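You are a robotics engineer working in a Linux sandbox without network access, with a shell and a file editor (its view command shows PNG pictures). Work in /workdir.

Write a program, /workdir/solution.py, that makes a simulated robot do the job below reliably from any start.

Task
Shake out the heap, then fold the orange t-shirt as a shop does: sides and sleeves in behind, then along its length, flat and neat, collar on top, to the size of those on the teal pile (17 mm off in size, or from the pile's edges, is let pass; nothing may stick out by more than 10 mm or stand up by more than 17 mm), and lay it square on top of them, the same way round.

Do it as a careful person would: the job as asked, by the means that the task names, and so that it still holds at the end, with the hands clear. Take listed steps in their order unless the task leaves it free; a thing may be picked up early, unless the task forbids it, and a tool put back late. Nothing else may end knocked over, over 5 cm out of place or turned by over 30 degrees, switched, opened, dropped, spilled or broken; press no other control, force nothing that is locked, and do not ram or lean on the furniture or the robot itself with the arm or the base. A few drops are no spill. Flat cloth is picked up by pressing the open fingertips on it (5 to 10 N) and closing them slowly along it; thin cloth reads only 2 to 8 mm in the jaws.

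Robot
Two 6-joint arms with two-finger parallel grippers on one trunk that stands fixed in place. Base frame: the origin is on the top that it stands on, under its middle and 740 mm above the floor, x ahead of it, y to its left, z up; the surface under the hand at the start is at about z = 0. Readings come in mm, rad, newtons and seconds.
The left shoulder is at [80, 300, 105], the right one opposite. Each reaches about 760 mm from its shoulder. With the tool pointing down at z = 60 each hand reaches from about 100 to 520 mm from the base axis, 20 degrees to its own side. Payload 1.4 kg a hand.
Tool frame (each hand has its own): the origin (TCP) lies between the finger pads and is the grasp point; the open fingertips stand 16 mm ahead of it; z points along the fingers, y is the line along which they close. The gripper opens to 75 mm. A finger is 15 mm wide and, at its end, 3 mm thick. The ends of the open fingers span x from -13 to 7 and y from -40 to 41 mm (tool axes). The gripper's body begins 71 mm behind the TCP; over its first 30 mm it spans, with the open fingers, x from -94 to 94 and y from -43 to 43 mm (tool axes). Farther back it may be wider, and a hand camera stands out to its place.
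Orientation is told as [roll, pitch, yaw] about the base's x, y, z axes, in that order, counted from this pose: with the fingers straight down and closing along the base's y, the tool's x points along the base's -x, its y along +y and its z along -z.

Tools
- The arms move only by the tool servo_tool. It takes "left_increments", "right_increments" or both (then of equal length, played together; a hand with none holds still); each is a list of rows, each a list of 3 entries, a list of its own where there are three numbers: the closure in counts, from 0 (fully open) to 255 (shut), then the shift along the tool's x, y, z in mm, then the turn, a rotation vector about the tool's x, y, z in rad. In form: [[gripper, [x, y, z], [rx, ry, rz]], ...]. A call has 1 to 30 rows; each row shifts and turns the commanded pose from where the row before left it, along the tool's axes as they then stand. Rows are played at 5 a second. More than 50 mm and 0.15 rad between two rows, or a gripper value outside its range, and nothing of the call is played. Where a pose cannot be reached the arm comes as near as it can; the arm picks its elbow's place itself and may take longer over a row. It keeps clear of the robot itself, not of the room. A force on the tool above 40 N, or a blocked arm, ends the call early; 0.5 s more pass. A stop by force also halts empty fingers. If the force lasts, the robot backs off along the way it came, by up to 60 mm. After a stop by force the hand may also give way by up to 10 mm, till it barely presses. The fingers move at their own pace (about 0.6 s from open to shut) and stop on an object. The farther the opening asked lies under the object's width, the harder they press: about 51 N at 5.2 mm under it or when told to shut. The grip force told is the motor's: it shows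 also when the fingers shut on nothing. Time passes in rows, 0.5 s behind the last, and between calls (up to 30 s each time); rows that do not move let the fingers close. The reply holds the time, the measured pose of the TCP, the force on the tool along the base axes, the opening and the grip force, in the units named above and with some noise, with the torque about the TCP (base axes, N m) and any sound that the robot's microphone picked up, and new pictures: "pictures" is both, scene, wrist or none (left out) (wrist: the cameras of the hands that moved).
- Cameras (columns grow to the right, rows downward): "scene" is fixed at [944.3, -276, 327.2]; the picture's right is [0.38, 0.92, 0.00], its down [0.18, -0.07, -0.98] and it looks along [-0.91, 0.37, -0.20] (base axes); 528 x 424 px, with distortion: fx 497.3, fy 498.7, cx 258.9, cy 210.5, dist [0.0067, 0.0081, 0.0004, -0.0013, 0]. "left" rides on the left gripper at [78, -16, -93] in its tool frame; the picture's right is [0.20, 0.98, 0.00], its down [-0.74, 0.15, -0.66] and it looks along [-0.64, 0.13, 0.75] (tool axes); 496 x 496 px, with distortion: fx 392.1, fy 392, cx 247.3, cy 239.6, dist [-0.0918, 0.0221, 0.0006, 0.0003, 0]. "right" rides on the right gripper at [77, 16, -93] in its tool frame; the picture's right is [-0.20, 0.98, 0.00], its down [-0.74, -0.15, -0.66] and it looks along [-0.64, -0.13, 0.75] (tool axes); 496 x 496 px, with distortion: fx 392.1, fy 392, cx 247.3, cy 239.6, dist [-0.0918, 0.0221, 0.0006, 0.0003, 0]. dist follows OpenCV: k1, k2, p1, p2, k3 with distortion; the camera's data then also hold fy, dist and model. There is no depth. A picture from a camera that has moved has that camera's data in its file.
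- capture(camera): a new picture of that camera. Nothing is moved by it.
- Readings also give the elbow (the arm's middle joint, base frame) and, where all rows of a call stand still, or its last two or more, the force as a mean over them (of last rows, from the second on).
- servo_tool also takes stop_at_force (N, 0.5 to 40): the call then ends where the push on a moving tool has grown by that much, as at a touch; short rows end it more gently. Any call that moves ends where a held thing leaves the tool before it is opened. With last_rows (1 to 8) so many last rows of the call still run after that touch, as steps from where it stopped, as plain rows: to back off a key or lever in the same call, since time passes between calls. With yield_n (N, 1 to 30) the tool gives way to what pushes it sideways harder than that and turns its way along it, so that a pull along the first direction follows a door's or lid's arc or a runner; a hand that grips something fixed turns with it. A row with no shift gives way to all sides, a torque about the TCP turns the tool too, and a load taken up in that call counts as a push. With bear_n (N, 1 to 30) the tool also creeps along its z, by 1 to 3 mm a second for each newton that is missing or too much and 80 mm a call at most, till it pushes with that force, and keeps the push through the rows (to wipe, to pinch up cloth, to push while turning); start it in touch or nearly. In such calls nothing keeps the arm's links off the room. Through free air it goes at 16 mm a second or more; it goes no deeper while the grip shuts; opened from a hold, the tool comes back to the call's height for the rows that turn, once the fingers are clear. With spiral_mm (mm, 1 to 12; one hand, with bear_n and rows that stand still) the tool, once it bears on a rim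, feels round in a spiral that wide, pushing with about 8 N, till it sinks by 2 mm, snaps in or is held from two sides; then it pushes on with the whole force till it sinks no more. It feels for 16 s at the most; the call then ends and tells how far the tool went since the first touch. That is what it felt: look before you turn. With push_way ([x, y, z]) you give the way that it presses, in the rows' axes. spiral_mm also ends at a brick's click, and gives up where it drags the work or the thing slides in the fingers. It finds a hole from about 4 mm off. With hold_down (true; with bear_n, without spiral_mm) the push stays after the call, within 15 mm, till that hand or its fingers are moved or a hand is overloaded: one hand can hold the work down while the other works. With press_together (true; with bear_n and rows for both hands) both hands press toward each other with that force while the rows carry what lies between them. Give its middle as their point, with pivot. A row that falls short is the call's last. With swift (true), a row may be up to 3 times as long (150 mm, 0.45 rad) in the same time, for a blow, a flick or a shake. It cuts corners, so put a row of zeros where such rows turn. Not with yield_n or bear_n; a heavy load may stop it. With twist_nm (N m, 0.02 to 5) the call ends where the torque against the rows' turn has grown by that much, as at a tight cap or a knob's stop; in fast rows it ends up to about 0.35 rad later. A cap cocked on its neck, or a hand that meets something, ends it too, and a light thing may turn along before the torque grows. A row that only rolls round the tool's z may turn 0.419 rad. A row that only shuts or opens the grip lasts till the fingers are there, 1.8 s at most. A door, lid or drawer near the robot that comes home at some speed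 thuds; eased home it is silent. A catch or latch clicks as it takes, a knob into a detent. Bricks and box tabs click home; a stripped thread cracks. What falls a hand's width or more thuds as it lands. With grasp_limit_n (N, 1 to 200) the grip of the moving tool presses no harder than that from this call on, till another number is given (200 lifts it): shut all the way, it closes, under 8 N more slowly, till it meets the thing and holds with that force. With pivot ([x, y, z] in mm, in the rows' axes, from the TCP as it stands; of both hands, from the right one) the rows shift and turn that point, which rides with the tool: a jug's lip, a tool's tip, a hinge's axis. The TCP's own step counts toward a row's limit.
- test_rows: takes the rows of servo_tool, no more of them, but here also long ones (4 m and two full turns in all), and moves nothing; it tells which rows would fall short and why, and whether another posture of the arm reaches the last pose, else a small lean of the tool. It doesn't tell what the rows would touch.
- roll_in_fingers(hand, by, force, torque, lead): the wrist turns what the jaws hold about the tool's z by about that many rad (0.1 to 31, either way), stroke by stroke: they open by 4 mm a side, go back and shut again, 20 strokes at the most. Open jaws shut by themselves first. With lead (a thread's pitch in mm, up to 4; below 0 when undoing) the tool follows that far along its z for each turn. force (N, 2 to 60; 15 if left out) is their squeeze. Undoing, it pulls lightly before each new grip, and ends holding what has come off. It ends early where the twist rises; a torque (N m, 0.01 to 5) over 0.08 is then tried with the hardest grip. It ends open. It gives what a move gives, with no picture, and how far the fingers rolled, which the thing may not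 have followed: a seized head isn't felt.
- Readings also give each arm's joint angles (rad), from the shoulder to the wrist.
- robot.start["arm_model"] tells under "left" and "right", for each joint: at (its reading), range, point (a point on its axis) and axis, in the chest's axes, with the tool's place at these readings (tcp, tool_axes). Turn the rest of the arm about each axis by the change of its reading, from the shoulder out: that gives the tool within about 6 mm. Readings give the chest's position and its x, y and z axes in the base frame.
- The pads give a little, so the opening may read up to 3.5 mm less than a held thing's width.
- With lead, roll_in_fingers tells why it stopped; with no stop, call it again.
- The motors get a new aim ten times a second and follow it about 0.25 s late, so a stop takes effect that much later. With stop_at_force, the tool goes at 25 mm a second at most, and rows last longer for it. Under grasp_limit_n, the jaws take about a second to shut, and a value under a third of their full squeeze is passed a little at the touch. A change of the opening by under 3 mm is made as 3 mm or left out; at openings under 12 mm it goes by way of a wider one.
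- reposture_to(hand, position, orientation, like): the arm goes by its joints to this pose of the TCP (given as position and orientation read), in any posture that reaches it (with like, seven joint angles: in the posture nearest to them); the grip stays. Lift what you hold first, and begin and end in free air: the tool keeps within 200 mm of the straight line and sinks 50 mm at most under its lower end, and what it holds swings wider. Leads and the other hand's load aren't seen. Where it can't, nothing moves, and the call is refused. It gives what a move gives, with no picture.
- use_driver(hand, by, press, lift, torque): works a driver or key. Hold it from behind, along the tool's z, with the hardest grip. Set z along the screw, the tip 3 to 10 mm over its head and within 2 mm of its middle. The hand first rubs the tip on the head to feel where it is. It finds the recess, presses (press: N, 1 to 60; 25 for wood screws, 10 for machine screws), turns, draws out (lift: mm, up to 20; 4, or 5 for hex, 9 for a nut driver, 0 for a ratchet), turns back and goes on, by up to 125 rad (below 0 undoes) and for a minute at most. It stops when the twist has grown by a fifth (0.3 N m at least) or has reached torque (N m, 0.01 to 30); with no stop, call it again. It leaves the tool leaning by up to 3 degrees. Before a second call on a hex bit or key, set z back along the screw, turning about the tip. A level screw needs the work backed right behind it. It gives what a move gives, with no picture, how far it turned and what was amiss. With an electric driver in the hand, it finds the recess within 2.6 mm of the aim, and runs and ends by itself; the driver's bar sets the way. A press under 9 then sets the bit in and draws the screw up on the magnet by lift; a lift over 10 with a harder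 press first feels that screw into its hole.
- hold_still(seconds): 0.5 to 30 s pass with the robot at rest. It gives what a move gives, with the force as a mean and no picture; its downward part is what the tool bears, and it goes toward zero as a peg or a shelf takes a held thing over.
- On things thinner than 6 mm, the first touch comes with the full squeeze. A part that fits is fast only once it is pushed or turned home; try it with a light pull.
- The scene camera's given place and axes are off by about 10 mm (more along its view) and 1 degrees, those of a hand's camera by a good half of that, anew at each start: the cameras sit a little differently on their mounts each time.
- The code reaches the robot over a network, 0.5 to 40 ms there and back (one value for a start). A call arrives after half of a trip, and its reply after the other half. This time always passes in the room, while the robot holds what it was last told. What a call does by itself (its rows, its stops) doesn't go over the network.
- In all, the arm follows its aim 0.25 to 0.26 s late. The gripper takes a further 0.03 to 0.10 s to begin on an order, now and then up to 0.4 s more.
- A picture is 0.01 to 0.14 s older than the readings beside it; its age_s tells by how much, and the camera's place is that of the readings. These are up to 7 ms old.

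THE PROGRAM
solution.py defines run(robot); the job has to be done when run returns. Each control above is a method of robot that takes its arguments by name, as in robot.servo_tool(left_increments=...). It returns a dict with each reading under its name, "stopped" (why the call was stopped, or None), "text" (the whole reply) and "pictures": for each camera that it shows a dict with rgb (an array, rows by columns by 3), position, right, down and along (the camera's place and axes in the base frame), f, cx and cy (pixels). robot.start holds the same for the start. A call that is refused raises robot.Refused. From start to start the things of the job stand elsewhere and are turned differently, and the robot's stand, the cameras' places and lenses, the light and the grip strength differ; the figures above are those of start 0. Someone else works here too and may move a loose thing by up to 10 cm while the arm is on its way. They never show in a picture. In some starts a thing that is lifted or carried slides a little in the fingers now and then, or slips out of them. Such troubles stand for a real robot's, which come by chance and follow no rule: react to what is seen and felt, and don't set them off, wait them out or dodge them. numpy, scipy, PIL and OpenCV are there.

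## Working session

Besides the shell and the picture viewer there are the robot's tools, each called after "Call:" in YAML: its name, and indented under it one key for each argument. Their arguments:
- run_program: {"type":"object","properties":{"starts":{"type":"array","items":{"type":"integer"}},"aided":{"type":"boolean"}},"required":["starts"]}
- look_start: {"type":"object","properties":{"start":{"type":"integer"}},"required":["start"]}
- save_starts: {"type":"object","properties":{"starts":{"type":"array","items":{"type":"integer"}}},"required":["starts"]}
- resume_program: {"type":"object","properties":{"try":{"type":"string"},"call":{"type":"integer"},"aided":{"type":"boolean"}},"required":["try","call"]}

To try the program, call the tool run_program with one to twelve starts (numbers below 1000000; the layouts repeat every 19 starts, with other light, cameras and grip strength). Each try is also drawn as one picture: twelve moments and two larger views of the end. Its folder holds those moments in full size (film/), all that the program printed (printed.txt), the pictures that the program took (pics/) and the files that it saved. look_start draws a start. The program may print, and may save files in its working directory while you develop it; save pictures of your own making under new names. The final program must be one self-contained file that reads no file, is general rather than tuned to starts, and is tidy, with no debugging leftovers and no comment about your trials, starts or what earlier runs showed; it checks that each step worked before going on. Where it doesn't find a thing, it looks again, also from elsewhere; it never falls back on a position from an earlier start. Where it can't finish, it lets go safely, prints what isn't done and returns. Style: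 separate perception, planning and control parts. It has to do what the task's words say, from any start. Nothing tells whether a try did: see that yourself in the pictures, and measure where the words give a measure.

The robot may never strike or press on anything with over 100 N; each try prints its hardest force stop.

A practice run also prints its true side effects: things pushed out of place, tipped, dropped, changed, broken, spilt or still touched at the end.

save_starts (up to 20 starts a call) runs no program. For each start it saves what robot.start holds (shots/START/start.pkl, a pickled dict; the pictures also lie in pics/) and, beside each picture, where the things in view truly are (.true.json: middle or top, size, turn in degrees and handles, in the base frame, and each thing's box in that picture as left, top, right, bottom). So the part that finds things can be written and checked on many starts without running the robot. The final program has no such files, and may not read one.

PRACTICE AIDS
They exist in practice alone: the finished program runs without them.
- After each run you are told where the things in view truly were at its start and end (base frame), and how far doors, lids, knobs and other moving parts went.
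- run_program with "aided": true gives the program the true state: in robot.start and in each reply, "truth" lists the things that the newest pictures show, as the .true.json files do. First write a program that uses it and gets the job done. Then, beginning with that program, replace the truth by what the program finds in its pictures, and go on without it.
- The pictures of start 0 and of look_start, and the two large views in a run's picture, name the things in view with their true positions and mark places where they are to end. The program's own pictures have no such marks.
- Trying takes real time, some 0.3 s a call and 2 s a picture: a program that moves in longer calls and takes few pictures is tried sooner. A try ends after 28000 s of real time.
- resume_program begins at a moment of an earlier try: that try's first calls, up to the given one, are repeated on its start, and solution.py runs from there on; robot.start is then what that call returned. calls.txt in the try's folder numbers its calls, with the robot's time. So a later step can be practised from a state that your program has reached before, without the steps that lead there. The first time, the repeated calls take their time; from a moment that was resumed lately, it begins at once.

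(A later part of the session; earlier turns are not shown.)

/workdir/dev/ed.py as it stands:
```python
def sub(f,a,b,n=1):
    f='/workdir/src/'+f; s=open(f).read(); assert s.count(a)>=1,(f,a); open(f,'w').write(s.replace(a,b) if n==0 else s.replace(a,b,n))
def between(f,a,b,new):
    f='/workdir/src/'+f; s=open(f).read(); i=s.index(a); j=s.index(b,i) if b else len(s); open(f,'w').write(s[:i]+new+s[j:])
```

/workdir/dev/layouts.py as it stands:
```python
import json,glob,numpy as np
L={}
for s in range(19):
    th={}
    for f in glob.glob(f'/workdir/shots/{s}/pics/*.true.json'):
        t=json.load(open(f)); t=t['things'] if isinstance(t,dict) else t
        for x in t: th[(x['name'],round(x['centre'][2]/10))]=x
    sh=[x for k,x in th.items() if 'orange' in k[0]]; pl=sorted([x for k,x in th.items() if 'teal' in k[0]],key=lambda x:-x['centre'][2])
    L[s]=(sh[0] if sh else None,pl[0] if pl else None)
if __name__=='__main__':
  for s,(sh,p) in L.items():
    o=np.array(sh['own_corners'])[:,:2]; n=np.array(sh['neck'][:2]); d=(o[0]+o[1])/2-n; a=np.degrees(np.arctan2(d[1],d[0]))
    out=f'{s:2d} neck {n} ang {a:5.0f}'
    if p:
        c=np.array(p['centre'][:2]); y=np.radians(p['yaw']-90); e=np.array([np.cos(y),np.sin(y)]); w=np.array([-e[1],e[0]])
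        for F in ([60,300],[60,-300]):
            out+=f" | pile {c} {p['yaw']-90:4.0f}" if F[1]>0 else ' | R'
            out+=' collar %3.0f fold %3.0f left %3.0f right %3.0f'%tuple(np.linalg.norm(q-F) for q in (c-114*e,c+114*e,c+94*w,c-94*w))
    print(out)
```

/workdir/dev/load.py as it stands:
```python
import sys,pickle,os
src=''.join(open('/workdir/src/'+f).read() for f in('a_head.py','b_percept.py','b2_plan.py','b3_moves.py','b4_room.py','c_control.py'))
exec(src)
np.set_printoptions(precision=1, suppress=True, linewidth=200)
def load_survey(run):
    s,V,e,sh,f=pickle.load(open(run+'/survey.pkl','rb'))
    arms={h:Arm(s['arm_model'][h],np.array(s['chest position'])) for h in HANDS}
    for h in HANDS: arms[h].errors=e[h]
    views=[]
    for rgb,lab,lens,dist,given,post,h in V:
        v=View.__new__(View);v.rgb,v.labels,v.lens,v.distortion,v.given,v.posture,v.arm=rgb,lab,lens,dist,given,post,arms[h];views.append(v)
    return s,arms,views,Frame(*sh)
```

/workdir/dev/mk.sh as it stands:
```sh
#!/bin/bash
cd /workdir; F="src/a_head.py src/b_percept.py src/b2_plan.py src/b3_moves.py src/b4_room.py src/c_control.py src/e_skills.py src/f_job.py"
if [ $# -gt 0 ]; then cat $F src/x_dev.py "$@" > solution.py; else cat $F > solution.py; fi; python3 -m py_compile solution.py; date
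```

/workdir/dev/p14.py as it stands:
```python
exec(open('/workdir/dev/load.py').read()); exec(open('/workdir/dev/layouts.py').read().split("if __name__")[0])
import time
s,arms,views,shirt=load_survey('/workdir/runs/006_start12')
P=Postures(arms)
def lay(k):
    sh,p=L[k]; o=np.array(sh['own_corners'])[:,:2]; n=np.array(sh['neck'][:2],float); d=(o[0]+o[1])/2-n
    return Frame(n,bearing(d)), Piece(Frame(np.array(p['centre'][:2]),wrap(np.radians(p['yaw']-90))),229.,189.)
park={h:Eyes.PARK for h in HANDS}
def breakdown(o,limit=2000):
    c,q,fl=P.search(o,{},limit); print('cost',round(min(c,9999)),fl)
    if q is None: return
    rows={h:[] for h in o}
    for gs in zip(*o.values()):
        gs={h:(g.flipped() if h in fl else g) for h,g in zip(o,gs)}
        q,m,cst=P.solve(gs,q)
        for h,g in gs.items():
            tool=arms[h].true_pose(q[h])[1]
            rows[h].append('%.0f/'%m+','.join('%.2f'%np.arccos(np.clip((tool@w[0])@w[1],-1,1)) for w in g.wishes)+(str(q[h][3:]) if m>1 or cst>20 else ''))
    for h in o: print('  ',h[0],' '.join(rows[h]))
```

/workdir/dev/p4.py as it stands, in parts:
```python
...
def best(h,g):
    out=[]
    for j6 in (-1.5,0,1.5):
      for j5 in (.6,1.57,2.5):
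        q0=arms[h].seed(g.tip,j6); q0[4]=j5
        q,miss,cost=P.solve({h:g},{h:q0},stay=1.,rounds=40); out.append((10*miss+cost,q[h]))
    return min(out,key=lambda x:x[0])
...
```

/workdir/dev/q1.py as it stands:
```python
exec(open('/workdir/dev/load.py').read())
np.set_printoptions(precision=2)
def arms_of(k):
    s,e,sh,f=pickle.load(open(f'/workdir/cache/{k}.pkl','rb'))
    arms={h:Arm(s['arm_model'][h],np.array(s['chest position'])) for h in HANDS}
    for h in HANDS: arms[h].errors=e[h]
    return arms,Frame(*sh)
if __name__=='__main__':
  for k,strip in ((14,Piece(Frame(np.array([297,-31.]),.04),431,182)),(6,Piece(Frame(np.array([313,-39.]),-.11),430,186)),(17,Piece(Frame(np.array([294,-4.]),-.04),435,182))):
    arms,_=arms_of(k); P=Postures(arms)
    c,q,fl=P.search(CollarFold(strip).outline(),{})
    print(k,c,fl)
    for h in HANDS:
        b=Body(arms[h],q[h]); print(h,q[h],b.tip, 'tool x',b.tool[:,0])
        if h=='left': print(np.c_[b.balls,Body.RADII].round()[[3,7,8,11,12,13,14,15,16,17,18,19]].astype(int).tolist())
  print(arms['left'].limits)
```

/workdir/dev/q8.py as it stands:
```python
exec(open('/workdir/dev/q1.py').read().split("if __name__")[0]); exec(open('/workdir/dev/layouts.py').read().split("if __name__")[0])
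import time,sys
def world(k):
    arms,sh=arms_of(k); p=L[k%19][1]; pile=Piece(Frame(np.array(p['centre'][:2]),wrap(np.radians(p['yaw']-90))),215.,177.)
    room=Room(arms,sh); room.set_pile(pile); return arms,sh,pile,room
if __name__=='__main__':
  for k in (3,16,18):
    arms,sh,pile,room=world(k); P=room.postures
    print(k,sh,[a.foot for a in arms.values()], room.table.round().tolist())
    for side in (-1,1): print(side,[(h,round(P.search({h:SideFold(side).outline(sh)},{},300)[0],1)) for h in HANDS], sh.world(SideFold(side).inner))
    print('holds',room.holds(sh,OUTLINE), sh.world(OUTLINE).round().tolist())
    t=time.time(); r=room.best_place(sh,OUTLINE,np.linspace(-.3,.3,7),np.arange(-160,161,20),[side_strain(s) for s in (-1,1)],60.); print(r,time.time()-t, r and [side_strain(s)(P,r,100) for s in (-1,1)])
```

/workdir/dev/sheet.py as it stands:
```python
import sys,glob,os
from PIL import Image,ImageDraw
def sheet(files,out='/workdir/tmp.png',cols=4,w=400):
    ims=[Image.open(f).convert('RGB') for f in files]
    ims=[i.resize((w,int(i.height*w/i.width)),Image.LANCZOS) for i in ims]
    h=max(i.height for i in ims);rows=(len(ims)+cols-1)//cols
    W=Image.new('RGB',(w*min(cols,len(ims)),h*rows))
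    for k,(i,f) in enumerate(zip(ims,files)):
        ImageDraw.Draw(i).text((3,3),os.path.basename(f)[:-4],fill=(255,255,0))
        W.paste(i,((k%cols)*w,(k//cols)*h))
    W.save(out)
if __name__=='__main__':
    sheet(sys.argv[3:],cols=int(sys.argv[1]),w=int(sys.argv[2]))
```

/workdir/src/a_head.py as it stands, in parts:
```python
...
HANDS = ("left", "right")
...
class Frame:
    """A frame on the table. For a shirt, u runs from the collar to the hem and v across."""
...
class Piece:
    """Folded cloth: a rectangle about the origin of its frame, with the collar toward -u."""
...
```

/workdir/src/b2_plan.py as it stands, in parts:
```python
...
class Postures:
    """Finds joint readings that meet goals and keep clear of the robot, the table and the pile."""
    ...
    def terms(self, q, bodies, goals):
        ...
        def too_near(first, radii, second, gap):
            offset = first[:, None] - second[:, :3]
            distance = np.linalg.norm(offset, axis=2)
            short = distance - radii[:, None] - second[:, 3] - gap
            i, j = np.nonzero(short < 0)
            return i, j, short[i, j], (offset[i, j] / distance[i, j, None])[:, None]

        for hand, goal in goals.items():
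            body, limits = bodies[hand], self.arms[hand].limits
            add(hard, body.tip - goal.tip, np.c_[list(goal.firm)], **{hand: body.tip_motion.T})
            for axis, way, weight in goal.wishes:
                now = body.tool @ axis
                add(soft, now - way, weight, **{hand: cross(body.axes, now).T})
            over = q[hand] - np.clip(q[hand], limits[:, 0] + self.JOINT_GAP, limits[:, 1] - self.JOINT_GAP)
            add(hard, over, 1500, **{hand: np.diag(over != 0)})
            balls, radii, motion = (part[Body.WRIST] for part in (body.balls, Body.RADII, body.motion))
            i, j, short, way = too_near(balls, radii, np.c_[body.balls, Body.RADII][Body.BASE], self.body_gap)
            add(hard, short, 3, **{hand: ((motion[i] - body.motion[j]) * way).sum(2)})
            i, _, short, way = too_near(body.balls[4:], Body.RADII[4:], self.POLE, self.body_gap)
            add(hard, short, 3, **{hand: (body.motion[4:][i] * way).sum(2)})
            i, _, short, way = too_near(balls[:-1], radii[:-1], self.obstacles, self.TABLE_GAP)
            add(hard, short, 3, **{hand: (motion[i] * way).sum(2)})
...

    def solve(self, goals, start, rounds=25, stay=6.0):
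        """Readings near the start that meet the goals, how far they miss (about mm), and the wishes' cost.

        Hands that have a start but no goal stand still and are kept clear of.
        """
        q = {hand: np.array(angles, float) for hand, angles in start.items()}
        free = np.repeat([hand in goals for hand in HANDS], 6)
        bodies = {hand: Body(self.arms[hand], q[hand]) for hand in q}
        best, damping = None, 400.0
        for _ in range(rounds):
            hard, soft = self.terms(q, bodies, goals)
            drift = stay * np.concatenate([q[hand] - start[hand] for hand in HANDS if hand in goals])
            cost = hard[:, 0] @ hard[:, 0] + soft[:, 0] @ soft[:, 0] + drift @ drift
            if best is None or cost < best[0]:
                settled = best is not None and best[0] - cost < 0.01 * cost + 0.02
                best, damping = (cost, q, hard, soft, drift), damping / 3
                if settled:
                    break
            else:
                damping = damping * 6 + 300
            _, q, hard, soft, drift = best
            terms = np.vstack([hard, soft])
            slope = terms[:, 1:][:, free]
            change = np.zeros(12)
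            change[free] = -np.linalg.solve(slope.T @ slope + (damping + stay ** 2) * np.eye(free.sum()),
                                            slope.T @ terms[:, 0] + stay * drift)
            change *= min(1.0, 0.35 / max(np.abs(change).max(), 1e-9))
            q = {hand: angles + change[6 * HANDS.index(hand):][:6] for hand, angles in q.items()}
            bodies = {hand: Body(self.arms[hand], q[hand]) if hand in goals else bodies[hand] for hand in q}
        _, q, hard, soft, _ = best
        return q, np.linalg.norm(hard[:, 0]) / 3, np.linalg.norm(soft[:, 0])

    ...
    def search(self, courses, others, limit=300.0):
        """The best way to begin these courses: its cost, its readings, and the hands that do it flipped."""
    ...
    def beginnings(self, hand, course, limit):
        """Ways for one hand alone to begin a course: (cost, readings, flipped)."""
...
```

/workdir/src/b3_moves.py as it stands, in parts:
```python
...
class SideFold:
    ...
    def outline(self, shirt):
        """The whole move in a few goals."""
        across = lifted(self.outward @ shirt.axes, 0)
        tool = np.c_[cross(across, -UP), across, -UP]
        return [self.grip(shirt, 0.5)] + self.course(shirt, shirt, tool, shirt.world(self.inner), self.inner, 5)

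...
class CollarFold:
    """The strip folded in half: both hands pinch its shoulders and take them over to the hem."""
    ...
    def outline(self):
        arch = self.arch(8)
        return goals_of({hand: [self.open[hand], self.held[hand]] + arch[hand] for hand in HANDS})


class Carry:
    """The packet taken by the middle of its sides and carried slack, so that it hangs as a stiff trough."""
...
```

```bash
cd /workdir && cat > dev/q10.py <<'E'
exec(open('/workdir/dev/q8.py').read().split("if __name__=='__main__':\n  for k in (3")[0])
exec('def breakdown'+open('/workdir/dev/p14.py').read().split('def breakdown')[1])
if __name__=='__main__':
  for k,fr in ((24,(284,10,.02)),(0,(295,10,-.22)),(3,(360,-280,.1)),(3,(340,-220,.3)),(3,(353,-284,.14)),(16,(346,-188,-.2)),(18,(354,-227,.42))):
    arms,sh,pile,room=world(k); P=room.postures
    for H,B in ((105,40),(185,30)):
        CollarFold.HEIGHT,CollarFold.BEYOND=H,B
        print(k,fr,H,end=' '); breakdown(CollarFold(Piece(Frame(np.array(fr[:2],float),fr[2]),434.,170.)).outline())
E
python3 dev/q10.py | sed 's/,0.[0-9][0-9] / /g; s/,1.[0-9][0-9] / /g' | cut -c1-330; python3 dev/sheet.py 3 496 runs/040_start3/pics/{056,067,070}_right.png
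```

```text
24 (284, 10, 0.02) 105 cost 20 []
   l 0/0.02,0.02 1/0.14,0.14 0/0.33,0.06 0/0.41,0.07 0/0.08,0.01 0/0.02,0.00 0/0.02,0.01 0/0.03,0.01 0/0.02,0.00 0/0.00,0.00,0.00
   r 0/0.00,0.00 1/0.12,0.12 0/0.30,0.06 0/0.20,0.06 0/0.00,0.01 0/0.01,0.00 0/0.02,0.01 0/0.03,0.01 0/0.03,0.00 0/0.01,0.00,0.01
24 (284, 10, 0.02) 185 cost 23 []
   l 0/0.02,0.02 1/0.14,0.14 0/0.36,0.07 0/0.42,0.04 0/0.08,0.01 0/0.02,0.00 0/0.01,0.01 0/0.02,0.00 0/0.00,0.00 0/0.02,0.00,0.02
   r 0/0.00,0.00 1/0.12,0.12 0/0.32,0.07 0/0.28,0.04 0/0.02,0.01 0/0.01,0.00 0/0.02,0.01 0/0.02,0.00 0/0.01,0.00 0/0.01,0.00,0.01
0 (295, 10, -0.22) 105 cost 74 ['left']
   l 1/0.20,0.13 1/0.26,0.18 0/0.04,0.00 0/0.01,0.00 0/0.01,0.00 0/0.00,0.00 0/0.01,0.00 0/0.01,0.00 1/0.07,0.27 2/0.25,0.87,0.88[1.44 0.63 1.96]
   r 1/0.25,0.02 1/0.21,0.01 0/0.03,0.01 0/0.14,0.02 0/0.09,0.01 0/0.04,0.01 0/0.01,0.01 0/0.02,0.00 1/0.02,0.01 2/0.01,0.01,0.02[0.26 0.5  0.55]
0 (295, 10, -0.22) 185 cost 46 []
   l 2/0.26,0.35,0.24[ 0.83  1.39 -1.96] 2/0.31,0.42,0.28[ 0.89  1.34 -1.96] 0/0.23,0.30 0/0.06,0.01 0/0.02,0.01 0/0.01,0.01 0/0.02,0.01 0/0.04,0.01 0/0.06,0.01 0/0.05,0.00,0.05
   r 2/0.25,0.02,0.25[ 0.35  1.33 -1.45] 2/0.21,0.01,0.21[ 0.31  1.4  -1.42] 0/0.01,0.01 0/0.15,0.02 0/0.11,0.01 0/0.04,0.01 0/0.01,0.00 0/0.01,0.00 0/0.01,0.00 0/0.03,0.00,0.03
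3 (360, -280, 0.1) 105 cost 71 ['right']
   l 0/0.09,0.02 0/0.01,0.00 0/0.00,0.00 0/0.01,0.00 0/0.02,0.00 0/0.02,0.00,0.00[-0.18  0.99 -0.24] 1/0.02,0.00,0.01[-0.09  0.86 -0.04] 0/0.05,0.01,0.03[0.04 0.79 0.19] 1/0.08,0.01,0.06[0.16 0.77 0.62] 2/0.09,0.01,0.08[0.19 0.79 1.03]
   r 0/0.01,0.00 0/0.00,0.00 0/0.18,0.03 0/0.36,0.01 0/0.49,0.06 0/0.64,0.23,0.22[1.44 0.96 0.93] 1/0.50,0.39,0.30[1.44 0.77 1.28] 0/0.42,0.35,0.42[1.44 0.36 1.63] 1/0.39,0.30,0.42[1.44 0.41 1.96] 2/0.41,0.79,0.71[1.44 0.66 1.96]
3 (360, -280, 0.1) 185 cost 69 ['right']
   l 0/0.09,0.02 0/0.01,0.00 1/0.00,0.00 0/0.00,0.00 0/0.01,0.00,0.01[ 0.23  1.2  -0.58] 1/0.02,0.00,0.00[ 0.1   0.99 -0.23] 1/0.03,0.00,0.01[ 0.16  0.87 -0.03] 0/0.05,0.00,0.03[0.23 0.79 0.2 ] 0/0.06,0.00 2/0.04,0.00,0.04[0.24 0.75 1.02]
   r 0/0.01,0.00 0/0.00,0.00 1/0.33,0.12 0/0.62,0.00 0/0.79,0.13,0.40[1.44 1.06 0.62] 1/0.87,0.38,0.38[1.44 1.04 1.04] 1/0.56,0.52,0.45[1.44 0.63 1.35] 0/0.51,0.35,0.50[1.44 0.23 1.69] 0/0.53,0.14 2/0.39,0.75,0.68[1.44 0.66 1.96]
3 (340, -220, 0.3) 105 cost 68 ['right']
   l 1/0.16,0.02 0/0.12,0.02 0/0.06,0.01 0/0.01,0.00 0/0.02,0.00 0/0.03,0.00,0.00[-0.34  1.21 -0.13] 2/0.01,0.00,0.01[-0.31  1.03  0.04] 0/0.02,0.00,0.01[-0.26  0.9   0.25] 1/0.01,0.00,0.01[-0.22  0.83  0.64] 2/0.02,0.01,0.02[-0.23  0.78  1.04]
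   r 1/0.00,0.00 0/0.00,0.00 0/0.19,0.03 0/0.37,0.01 0/0.50,0.06 0/0.65,0.22,0.22[1.44 0.97 0.91] 2/0.52,0.39,0.29[1.44 0.79 1.27] 0/0.42,0.36,0.42[1.44 0.38 1.61] 1/0.38,0.28,0.41[1.44 0.4  1.96] 2/0.40,0.75,0.68[1.44 0.66 1.96]
3 (340, -220, 0.3) 185 cost 66 ['right']
   l 1/0.16,0.02 0/0.12,0.02 2/0.04,0.01,0.04[ 0.26  1.63 -1.01] 0/0.00,0.00 0/0.02,0.00,0.01[ 0.16  1.45 -0.43] 1/0.02,0.00,0.00[-0.03  1.22 -0.12] 2/0.01,0.00,0.00[-0.03  1.04  0.05] 0/0.01,0.00,0.01[-0.04  0.91  0.25] 0/0.01,0.01 2/0.02,0.01,0.01[-0.27  0.79  1.06]
   r 1/0.00,0.00 0/0.00,0.00 2/0.35,0.19,0.21[ 1.44  1.11 -0.51] 0/0.65,0.01 0/0.81,0.13,0.41[1.44 1.07 0.6 ] 1/0.89,0.38,0.38[1.44 1.05 1.02] 2/0.57,0.53,0.45[1.44 0.65 1.33] 0/0.52,0.36,0.50[1.44 0.23 1.66] 0/0.52,0.13 2/0.38,0.72,0.65[1.44 0.66 1.96]
3 (353, -284, 0.14) 105 cost 70 ['right']
   l 0/0.24,0.05 0/0.13,0.02 0/0.01,0.00 0/0.01,0.00 0/0.02,0.00 0/0.02,0.00,0.00[-0.21  1.05 -0.2 ] 1/0.02,0.00,0.01[-0.13  0.92 -0.01] 0/0.04,0.00,0.02[-0.02  0.83  0.22] 1/0.05,0.00,0.04[0.09 0.79 0.63] 2/0.04,0.01,0.04[0.12 0.79 1.04]
   r 0/0.03,0.00 0/0.02,0.00 0/0.23,0.04 0/0.40,0.01 0/0.54,0.06 0/0.70,0.23,0.23[1.44 1.01 0.9 ] 1/0.57,0.41,0.30[1.44 0.83 1.25] 0/0.44,0.38,0.45[1.44 0.38 1.62] 1/0.41,0.30,0.43[1.44 0.41 1.96] 2/0.42,0.76,0.69[1.44 0.66 1.96]
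3 (353, -284, 0.14) 185 cost 67 ['right']
   l 0/0.24,0.05 0/0.13,0.02 0/0.01,0.00 0/0.00,0.00 0/0.01,0.00,0.01[ 0.22  1.27 -0.54] 1/0.02,0.00,0.00[ 0.08  1.06 -0.2 ] 1/0.02,0.00,0.01[ 0.12  0.92 -0.  ] 1/0.03,0.00,0.02[0.17 0.84 0.22] 0/0.03,0.00 2/0.01,0.00,0.01[0.14 0.76 1.03]
   r 0/0.03,0.00 0/0.02,0.00 0/0.39,0.09 0/0.66,0.01 0/0.84,0.12,0.42[1.44 1.09 0.58] 1/0.95,0.38,0.38[1.44 1.11 1.  ] 1/0.63,0.56,0.46[1.44 0.73 1.32] 1/0.53,0.39,0.52[1.44 0.26 1.68] 0/0.55,0.14 2/0.41,0.72,0.66[1.44 0.66 1.96]
16 (346, -188, -0.2) 105 cost 9999 ()
16 (346, -188, -0.2) 185 cost 9999 ()
18 (354, -227, 0.42) 105 cost 65 ['right']
   l 1/0.49,0.06 0/0.39,0.04 0/0.08,0.01 0/0.01,0.00 0/0.03,0.00 0/0.03,0.00,0.00[-0.35  1.46 -0.05] 0/0.00,0.00,0.00[-0.36  1.26  0.13] 0/0.01,0.00,0.01[-0.33  1.12  0.33] 1/0.00,0.00,0.01[-0.33  1.03  0.73] 2/0.03,0.03,0.02[-0.34  0.98  1.13]
   r 1/0.05,0.01 0/0.05,0.00 0/0.19,0.03 0/0.38,0.01 0/0.52,0.06 0/0.69,0.22,0.22[1.44 1.07 0.83] 0/0.62,0.40,0.27[1.44 0.96 1.17] 0/0.48,0.41,0.49[1.44 0.42 1.53] 1/0.44,0.27,0.44[1.44 0.45 1.96] 2/0.42,0.71,0.64[1.44 0.71 1.96]
18 (354, -227, 0.42) 185 cost 62 ['right']
   l 1/0.49,0.06 0/0.39,0.04 0/0.06,0.01 0/0.00,0.00 0/0.02,0.00,0.01[ 0.18  1.68 -0.33] 0/0.03,0.00,0.00[-0.04  1.47 -0.04] 1/0.00,0.00,0.00[-0.07  1.28  0.13] 0/0.00,0.00,0.00[-0.12  1.13  0.34] 0/0.01,0.01 2/0.01,0.01,0.01[-0.41  1.    1.16]
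   r 1/0.05,0.01 0/0.05,0.00 0/0.37,0.06 0/0.64,0.01 0/0.81,0.12,0.40[1.44 1.12 0.47] 0/0.96,0.35,0.35[1.44 1.18 0.93] 1/0.73,0.56,0.42[1.44 0.93 1.23] 0/0.58,0.43,0.57[1.44 0.3  1.6 ] 0/0.57,0.14 2/0.41,0.67,0.61[1.44 0.71 1.96]
```

View /workdir/tmp.png

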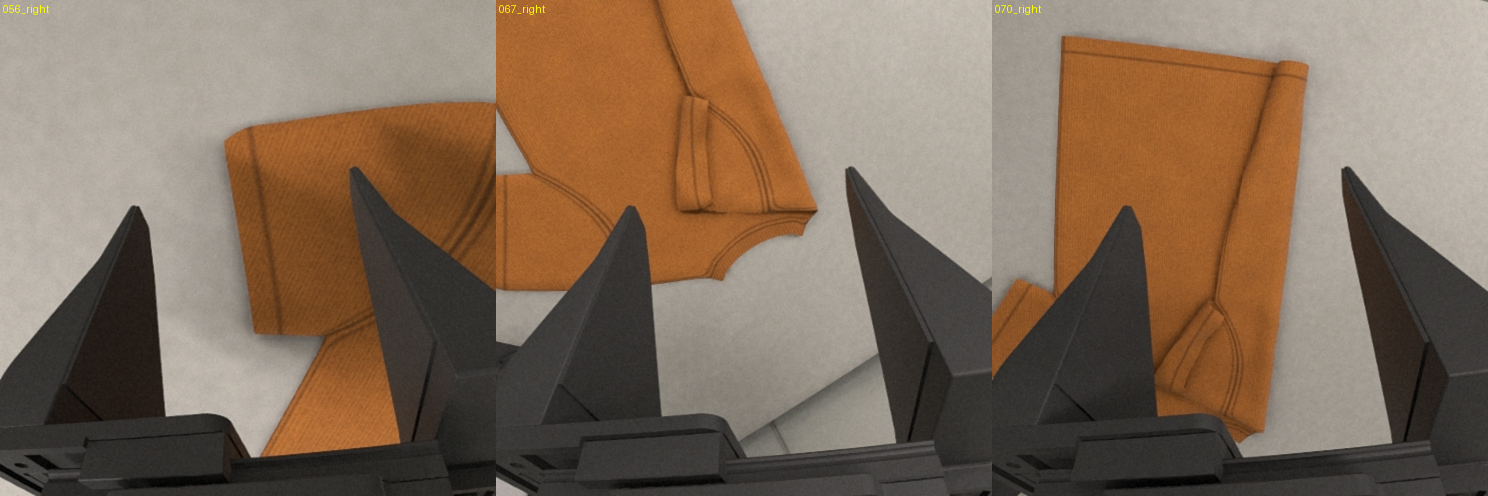

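```bash
cd /workdir && cat > dev/q11.py <<'E'
exec(open('/workdir/dev/q10.py').read().split("if __name__=='__main__':\n  for k,fr")[0])
for k,fr in ((3,(380,-320,.1)),(3,(340,-260,.1)),(3,(360,-260,-.1)),(0,(295,10,-.22))):
    arms,sh,pile,room=world(k); P=room.postures
    o=CollarFold(Piece(Frame(np.array(fr[:2],float),fr[2]),434.,166.)).outline()
    print(k,fr,{h:[(round(c),f) for c,q,f in P.beginnings(h,o[h],2000)] for h in HANDS}); breakdown(o)
arms,sh,pile,room=world(0); P=room.postures; o=CollarFold(Piece(Frame(np.array([295,10.]),-.22),434.,166.)).outline()
c,q,f=P.beginnings('left',o['left'],2000)[0]; q={'left':q}
for g in o['left']:
    q,m,c=P.solve({'left':g},q); print(q['left'],round(m),round(c))
E
python3 dev/q11.py | sed 's/,0.[0-9][0-9] / /g; s/,1.[0-9][0-9] / /g' | cut -c1-400
```

```text
3 (380, -320, 0.1) {'left': [(10, False), (164, True)], 'right': [(128, False), (107, True)]}
cost 109 ['right']
   l 0/0.29,0.03 0/0.21,0.02 0/0.01,0.01 0/0.01,0.00 0/0.02,0.00 0/0.02,0.00,0.00[-0.09  1.01 -0.22] 2/0.04,0.01,0.01[ 0.01  0.89 -0.01] 0/0.10,0.01,0.06[0.13 0.83 0.25] 6/0.24,0.01,0.20[-0.01  0.92  0.75] 2/0.29,0.03,0.28[-0.    1.02  1.16]
   r 0/0.03,0.00 0/0.02,0.00 0/0.26,0.04 0/0.43,0.01 0/0.58,0.07 0/0.76,0.26,0.25[1.44 1.05 0.93] 2/0.61,0.47,0.36[1.44 0.81 1.25] 0/0.52,0.40,0.52[1.44 0.28 1.69] 6/0.47,0.38,0.52[1.44 0.37 1.96] 2/0.50,0.86,0.77[1.44 0.66 1.96]
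3 (340, -260, 0.1) {'left': [(1, False), (115, True)], 'right': []}
cost 9999 ()
3 (360, -260, -0.1) {'left': [(13, False), (126, True)], 'right': []}
cost 9999 ()
0 (295, 10, -0.22) {'left': [(44, False), (74, True)], 'right': [(10, False), (83, True)]}
cost 45 []
   l 2/0.25,0.33,0.23[ 0.82  1.39 -1.96] 2/0.30,0.41,0.27[ 0.88  1.34 -1.96] 0/0.21,0.28 0/0.05,0.00 0/0.02,0.01 0/0.01,0.01 0/0.02,0.01 0/0.04,0.01 0/0.07,0.01 0/0.07,0.00,0.07
   r 2/0.26,0.02,0.26[ 0.35  1.32 -1.46] 2/0.21,0.01,0.21[ 0.31  1.39 -1.43] 0/0.03,0.01 0/0.13,0.02 0/0.08,0.01 0/0.04,0.01 0/0.01,0.01 0/0.02,0.00 0/0.01,0.00 0/0.01,0.00,0.01
[ 1.17 -0.52  2.63  0.82  1.39 -1.96] 2 21
[ 1.12 -0.56  2.6   0.88  1.34 -1.96] 2 26
[ 0.8  -0.6   2.53  0.96  1.03 -1.96] 0 18
[ 0.47 -0.59  2.53  0.88  0.72 -1.96] 0 2
[ 0.3  -0.19  2.27  0.91  0.51 -1.81] 0 1
[ 0.22  0.2   1.93  0.99  0.34 -1.57] 0 0
[ 0.22  0.51  1.53  1.08  0.34 -1.31] 0 1
[ 0.21  0.82  1.1   1.16  0.33 -1.  ] 0 1
[ 0.2   1.1   0.73  1.19  0.34 -0.47] 0 2
[ 0.19  1.27  0.55  1.2   0.38 -0.02] 0 2
```

```bash
cd /workdir && cat > dev/q12.py <<'E'
exec(open('/workdir/dev/q10.py').read().split("if __name__=='__main__':\n  for k,fr")[0])
arms,sh,pile,room=world(0); P=room.postures; o=CollarFold(Piece(Frame(np.array([295,10.]),-.22),434.,170.)).outline()
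B={h:P.beginnings(h,o[h],2000) for h in HANDS}; print({h:[(round(c),f) for c,q,f in b] for h,b in B.items()})
q={h:B[h][0][1] for h in HANDS}
for gs in zip(*o.values()):
    q,m,c=P.solve(dict(zip(HANDS,gs)),q); print(q['left'],q['right'],round(m),round(c))
q={'left':B['left'][0][1]}
for g in o['left']:
    q,m,c=P.solve({'left':g},q); print(q['left'],round(m),round(c))
E
python3 dev/q12.py; grep -E "^R (slide|  plan)" runs/040_start{0,19,9,12,8,7}/log.txt | cut -c1-200
```

```text
{'left': [(590, False), (74, True)], 'right': [(10, False), (83, True)]}
[ 1.16 -0.51  2.62  0.83  1.39 -1.96] [ 1.35 -0.38  2.65  0.35  1.33 -1.45] 2 24
[ 1.11 -0.55  2.59  0.89  1.34 -1.96] [ 1.4  -0.49  2.7   0.31  1.4  -1.42] 2 27
[ 0.79 -0.6   2.52  0.97  1.04 -1.96] [ 1.51 -0.59  2.67  0.3   1.66 -0.95] 0 19
[ 0.46 -0.6   2.53  0.88  0.73 -1.96] [ 1.33 -0.6   2.56  0.39  1.65 -0.68] 0 5
[ 0.29 -0.19  2.27  0.93  0.51 -1.82] [ 0.8  -0.6   2.56  0.29  1.16 -0.61] 0 3
[ 0.21  0.21  1.92  1.01  0.34 -1.59] [ 0.38 -0.34  2.52  0.05  0.73 -0.42] 0 1
[ 0.21  0.52  1.52  1.1   0.34 -1.33] [ 0.21 -0.01  2.28  0.06  0.58 -0.32] 0 1
[ 0.21  0.83  1.09  1.18  0.33 -1.01] [ 0.12  0.28  2.01  0.14  0.53 -0.16] 0 2
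[ 0.2   1.1   0.72  1.2   0.34 -0.48] [0.07 0.53 1.79 0.23 0.51 0.19] 0 2
[ 0.19  1.27  0.55  1.2   0.38 -0.02] [0.05 0.69 1.7  0.25 0.5  0.56] 0 2
[ 1.16 -0.51  2.62  0.83  1.39 -1.96] 2 22
[ 1.11 -0.55  2.59  0.89  1.34 -1.96] 2 27
[ 0.83 -0.71  2.57  0.94  1.08 -1.96] 56 13
[ 0.46 -0.6   2.53  0.88  0.73 -1.96] 0 2
[ 0.29 -0.19  2.27  0.93  0.51 -1.82] 0 1
[ 0.21  0.21  1.92  1.01  0.34 -1.59] 0 1
[ 0.21  0.52  1.52  1.1   0.34 -1.33] 0 1
[ 0.21  0.83  1.09  1.18  0.33 -1.01] 0 1
[ 0.2   1.1   0.72  1.2   0.34 -0.48] 0 2
[ 0.19  1.27  0.55  1.2   0.38 -0.02] 0 2
runs/040_start0/log.txt:R   plan ['fold_side', 'run'] 8 ['left']
runs/040_start0/log.txt:R   plan ['fold_side', 'run'] 7 []
runs/040_start0/log.txt:R   plan ['fold_in_half', 'run'] 30 []
runs/040_start0/log.txt:R slide 97 (427,-22,2.91) -> (397,38,5.69) {'right': ([0.0, 0.0], np.float64(1.4))}
runs/040_start0/log.txt:R   plan ['slide', 'slide_to'] 1 ['right']
runs/040_start0/log.txt:R   plan ['lay_on_pile', 'run'] 33 []
runs/040_start19/log.txt:R   plan ['fold_side', 'run'] 8 ['left']
runs/040_start19/log.txt:R   plan ['fold_side', 'run'] 7 []
runs/040_start19/log.txt:R   plan ['fold_in_half', 'run'] 31 []
runs/040_start19/log.txt:R slide 91 (433,-25,2.96) -> (403,35,5.69) {'right': ([0.0, 0.0], np.float64(1.4))}
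runs/040_start19/log.txt:R   plan ['slide', 'slide_to'] 1 ['right']
runs/040_start19/log.txt:R   plan ['lay_on_pile', 'run'] 32 []
runs/040_start9/log.txt:R slide 20 (292,6,-0.08) -> (292,-14,-0.08) {'left': ([-142.0, -126.0], 1.6), 'right': ([177.0, -126.0], 1.6)}
runs/040_start9/log.txt:R   plan ['slide', 'slide_to'] 0 ['left']
runs/040_start9/log.txt:R   plan ['fold_side', 'run'] 12 ['left']
runs/040_start9/log.txt:R   plan ['fold_side', 'run'] 9 []
runs/040_start9/log.txt:R   plan ['fold_in_half', 'run'] 18 []
runs/040_start9/log.txt:R slide 114 (421,-21,3.01) -> (421,9,6.32) {'right': ([0.0, 0.0], np.float64(1.1))}
runs/040_start9/log.txt:R   plan ['slide', 'slide_to'] 2 ['right']
runs/040_start9/log.txt:R   plan ['lay_on_pile', 'run'] 29 ['right']
runs/040_start12/log.txt:R   plan ['fold_side', 'run'] 14 ['left']
runs/040_start12/log.txt:R   plan ['fold_side', 'run'] 8 []
runs/040_start12/log.txt:R   plan ['fold_in_half', 'run'] 19 []
runs/040_start12/log.txt:R slide 99 (429,-36,3.00) -> (399,54,5.68) {'right': ([0.0, 0.0], np.float64(1.4))}
runs/040_start12/log.txt:R   plan ['slide', 'slide_to'] 1 ['right']
runs/040_start12/log.txt:R   plan ['lay_on_pile', 'run'] 34 ['right']
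runs/040_start8/log.txt:R   plan ['fold_side', 'run'] 10 ['left']
runs/040_start8/log.txt:R   plan ['fold_side', 'run'] 9 []
runs/040_start8/log.txt:R   plan ['fold_in_half', 'run'] 20 []
runs/040_start8/log.txt:R slide 96 (443,-35,2.95) -> (413,-35,5.69) {'right': ([0.0, 0.0], np.float64(1.4))}
runs/040_start8/log.txt:R   plan ['slide', 'slide_to'] 1 ['right']
runs/040_start8/log.txt:R   plan ['lay_on_pile', 'run'] 35 []
runs/040_start7/log.txt:R   plan ['fold_side', 'run'] 11 ['left']
runs/040_start7/log.txt:R   plan ['fold_side', 'run'] 13 []
runs/040_start7/log.txt:R   plan ['fold_in_half', 'run'] 28 []
runs/040_start7/log.txt:R slide 103 (418,3,3.07) -> (388,63,5.68) {'right': ([0.0, 0.0], np.float64(1.4))}
runs/040_start7/log.txt:R   plan ['slide', 'slide_to'] 4 ['right']
runs/040_start7/log.txt:R   plan ['lay_on_pile', 'run'] 30 ['right']
```

```bash
cd /workdir && cat > /tmp/ed2.py <<'E'
exec(open('/workdir/dev/ed.py').read())
sub('b2_plan.py','''            q = {hand: angles + change[6 * HANDS.index(hand):][:6] for hand, angles in q.items()}
''','''            q = {hand: self.bounded(hand, angles + change[6 * HANDS.index(hand):][:6]) if hand in goals else angles
                 for hand, angles in q.items()}
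''')
sub('b2_plan.py','''    def solve(self, goals''','''    def bounded(self, hand, q, slack=0.002):
        """These readings held to the joints' ranges, but for a slack by which the solver feels their ends."""
        limits = self.arms[hand].limits
        return np.clip(q, limits[:, 0] + self.JOINT_GAP - slack, limits[:, 1] - self.JOINT_GAP + slack)

    def solve(self, goals''')
sub('b2_plan.py','''            body, limits = bodies[hand], self.arms[hand].limits
''','''            body = bodies[hand]
''')
sub('b2_plan.py','over = q[hand] - np.clip(q[hand], limits[:, 0] + self.JOINT_GAP, limits[:, 1] - self.JOINT_GAP)','over = q[hand] - self.bounded(hand, q[hand], 0.0)')
sub('b2_plan.py','settled = best is not None and best[0] - cost','settled = best is not None and damping < 1000 and best[0] - cost')
E
cat > dev/q13.py <<'E'
exec(open('/workdir/dev/q10.py').read().split("if __name__=='__main__':\n  for k,fr")[0])
rng=np.random.default_rng(0); out=[]; t=time.time()
for k,fr in ((24,(284,10,.02)),(0,(295,10,-.22)),(3,(360,-280,.1)),(18,(354,-227,.42))):
    arms,sh,pile,room=world(k); P=Postures(arms); P.obstacles=room.postures.obstacles
    print(k,[round(min(999,P.search(CollarFold(Piece(Frame(np.array(fr[:2])+rng.normal(0,6,2),fr[2]+rng.normal(0,.03)),434.,170.)).outline(),{})[0])) for _ in range(25)])
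for k,fr,toes in ((0,(397,38,-.6),(.8,0)),(12,(399,54,-.6),(.8,0)),(9,(421,9,.04),(.2,.4)),(4,(400,0,-.6),(.8,-.4))):
    arms,sh,pile,room=world(k); P=Postures(arms); P.obstacles=room.postures.obstacles
    print(k,[round(min(999,P.search(Carry(arms,Piece(Frame(np.array(fr[:2])+rng.normal(0,6,2),fr[2]+rng.normal(0,.05)),224.,180.),pile,dict(zip(HANDS,toes))).outline(),{})[0])) for _ in range(25)])
print(time.time()-t)
E
python3 dev/q13.py; python3 /tmp/ed2.py; python3 dev/q13.py
```

```text
24 [17, 17, 23, 18, 21, 17, 18, 21, 24, 24, 31, 17, 17, 17, 17, 16, 18, 17, 17, 21, 16, 28, 17, 18, 17]
0 [26, 44, 32, 30, 24, 45, 28, 33, 28, 25, 73, 42, 29, 25, 29, 31, 32, 37, 27, 37, 30, 47, 30, 34, 26]
3 [71, 70, 140, 68, 70, 134, 101, 131, 72, 72, 71, 71, 71, 71, 73, 101, 71, 70, 73, 69, 72, 72, 71, 76, 70]
18 [67, 64, 63, 63, 63, 82, 67, 66, 63, 82, 66, 76, 64, 65, 64, 70, 63, 65, 67, 65, 65, 64, 63, 64, 80]
0 [32, 36, 32, 32, 32, 32, 32, 32, 32, 32, 32, 32, 32, 32, 32, 32, 32, 32, 32, 32, 32, 32, 32, 32, 32]
12 [35, 35, 35, 43, 35, 35, 35, 35, 35, 35, 35, 35, 35, 35, 35, 35, 35, 35, 35, 35, 35, 35, 35, 35, 35]
9 [35, 28, 29, 28, 34, 32, 28, 40, 28, 40, 28, 28, 38, 33, 38, 34, 36, 30, 31, 28, 29, 28, 28, 28, 35]
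4 [52, 54, 73, 46, 46, 63, 46, 59, 49, 46, 44, 49, 67, 64, 49, 63, 66, 54, 45, 52, 56, 44, 46, 48, 55]
49.212271213531494
24 [15, 19, 19, 19, 21, 17, 18, 16, 27, 20, 31, 16, 18, 15, 27, 15, 17, 17, 17, 24, 16, 28, 16, 19, 14]
0 [26, 44, 32, 30, 24, 45, 28, 32, 29, 25, 27, 42, 29, 25, 29, 31, 32, 37, 27, 37, 30, 70, 30, 34, 26]
3 [71, 74, 133, 68, 70, 71, 74, 131, 72, 141, 71, 71, 128, 71, 73, 74, 71, 70, 72, 69, 72, 72, 170, 76, 70]
18 [67, 64, 63, 62, 62, 66, 65, 65, 63, 66, 66, 75, 64, 65, 64, 69, 62, 65, 67, 64, 65, 64, 63, 64, 65]
0 [32, 36, 32, 32, 32, 32, 32, 32, 32, 32, 32, 32, 32, 32, 32, 32, 32, 32, 32, 32, 32, 32, 32, 32, 32]
12 [40, 35, 35, 42, 35, 40, 40, 43, 42, 35, 35, 40, 40, 40, 35, 35, 35, 35, 35, 35, 35, 35, 35, 35, 35]
9 [35, 28, 29, 28, 34, 32, 28, 40, 28, 40, 28, 28, 38, 33, 38, 34, 36, 30, 31, 28, 29, 28, 28, 28, 35]
4 [52, 54, 73, 46, 46, 63, 46, 59, 49, 46, 44, 49, 67, 64, 49, 63, 66, 54, 45, 52, 56, 44, 46, 48, 55]
64.42112612724304
```

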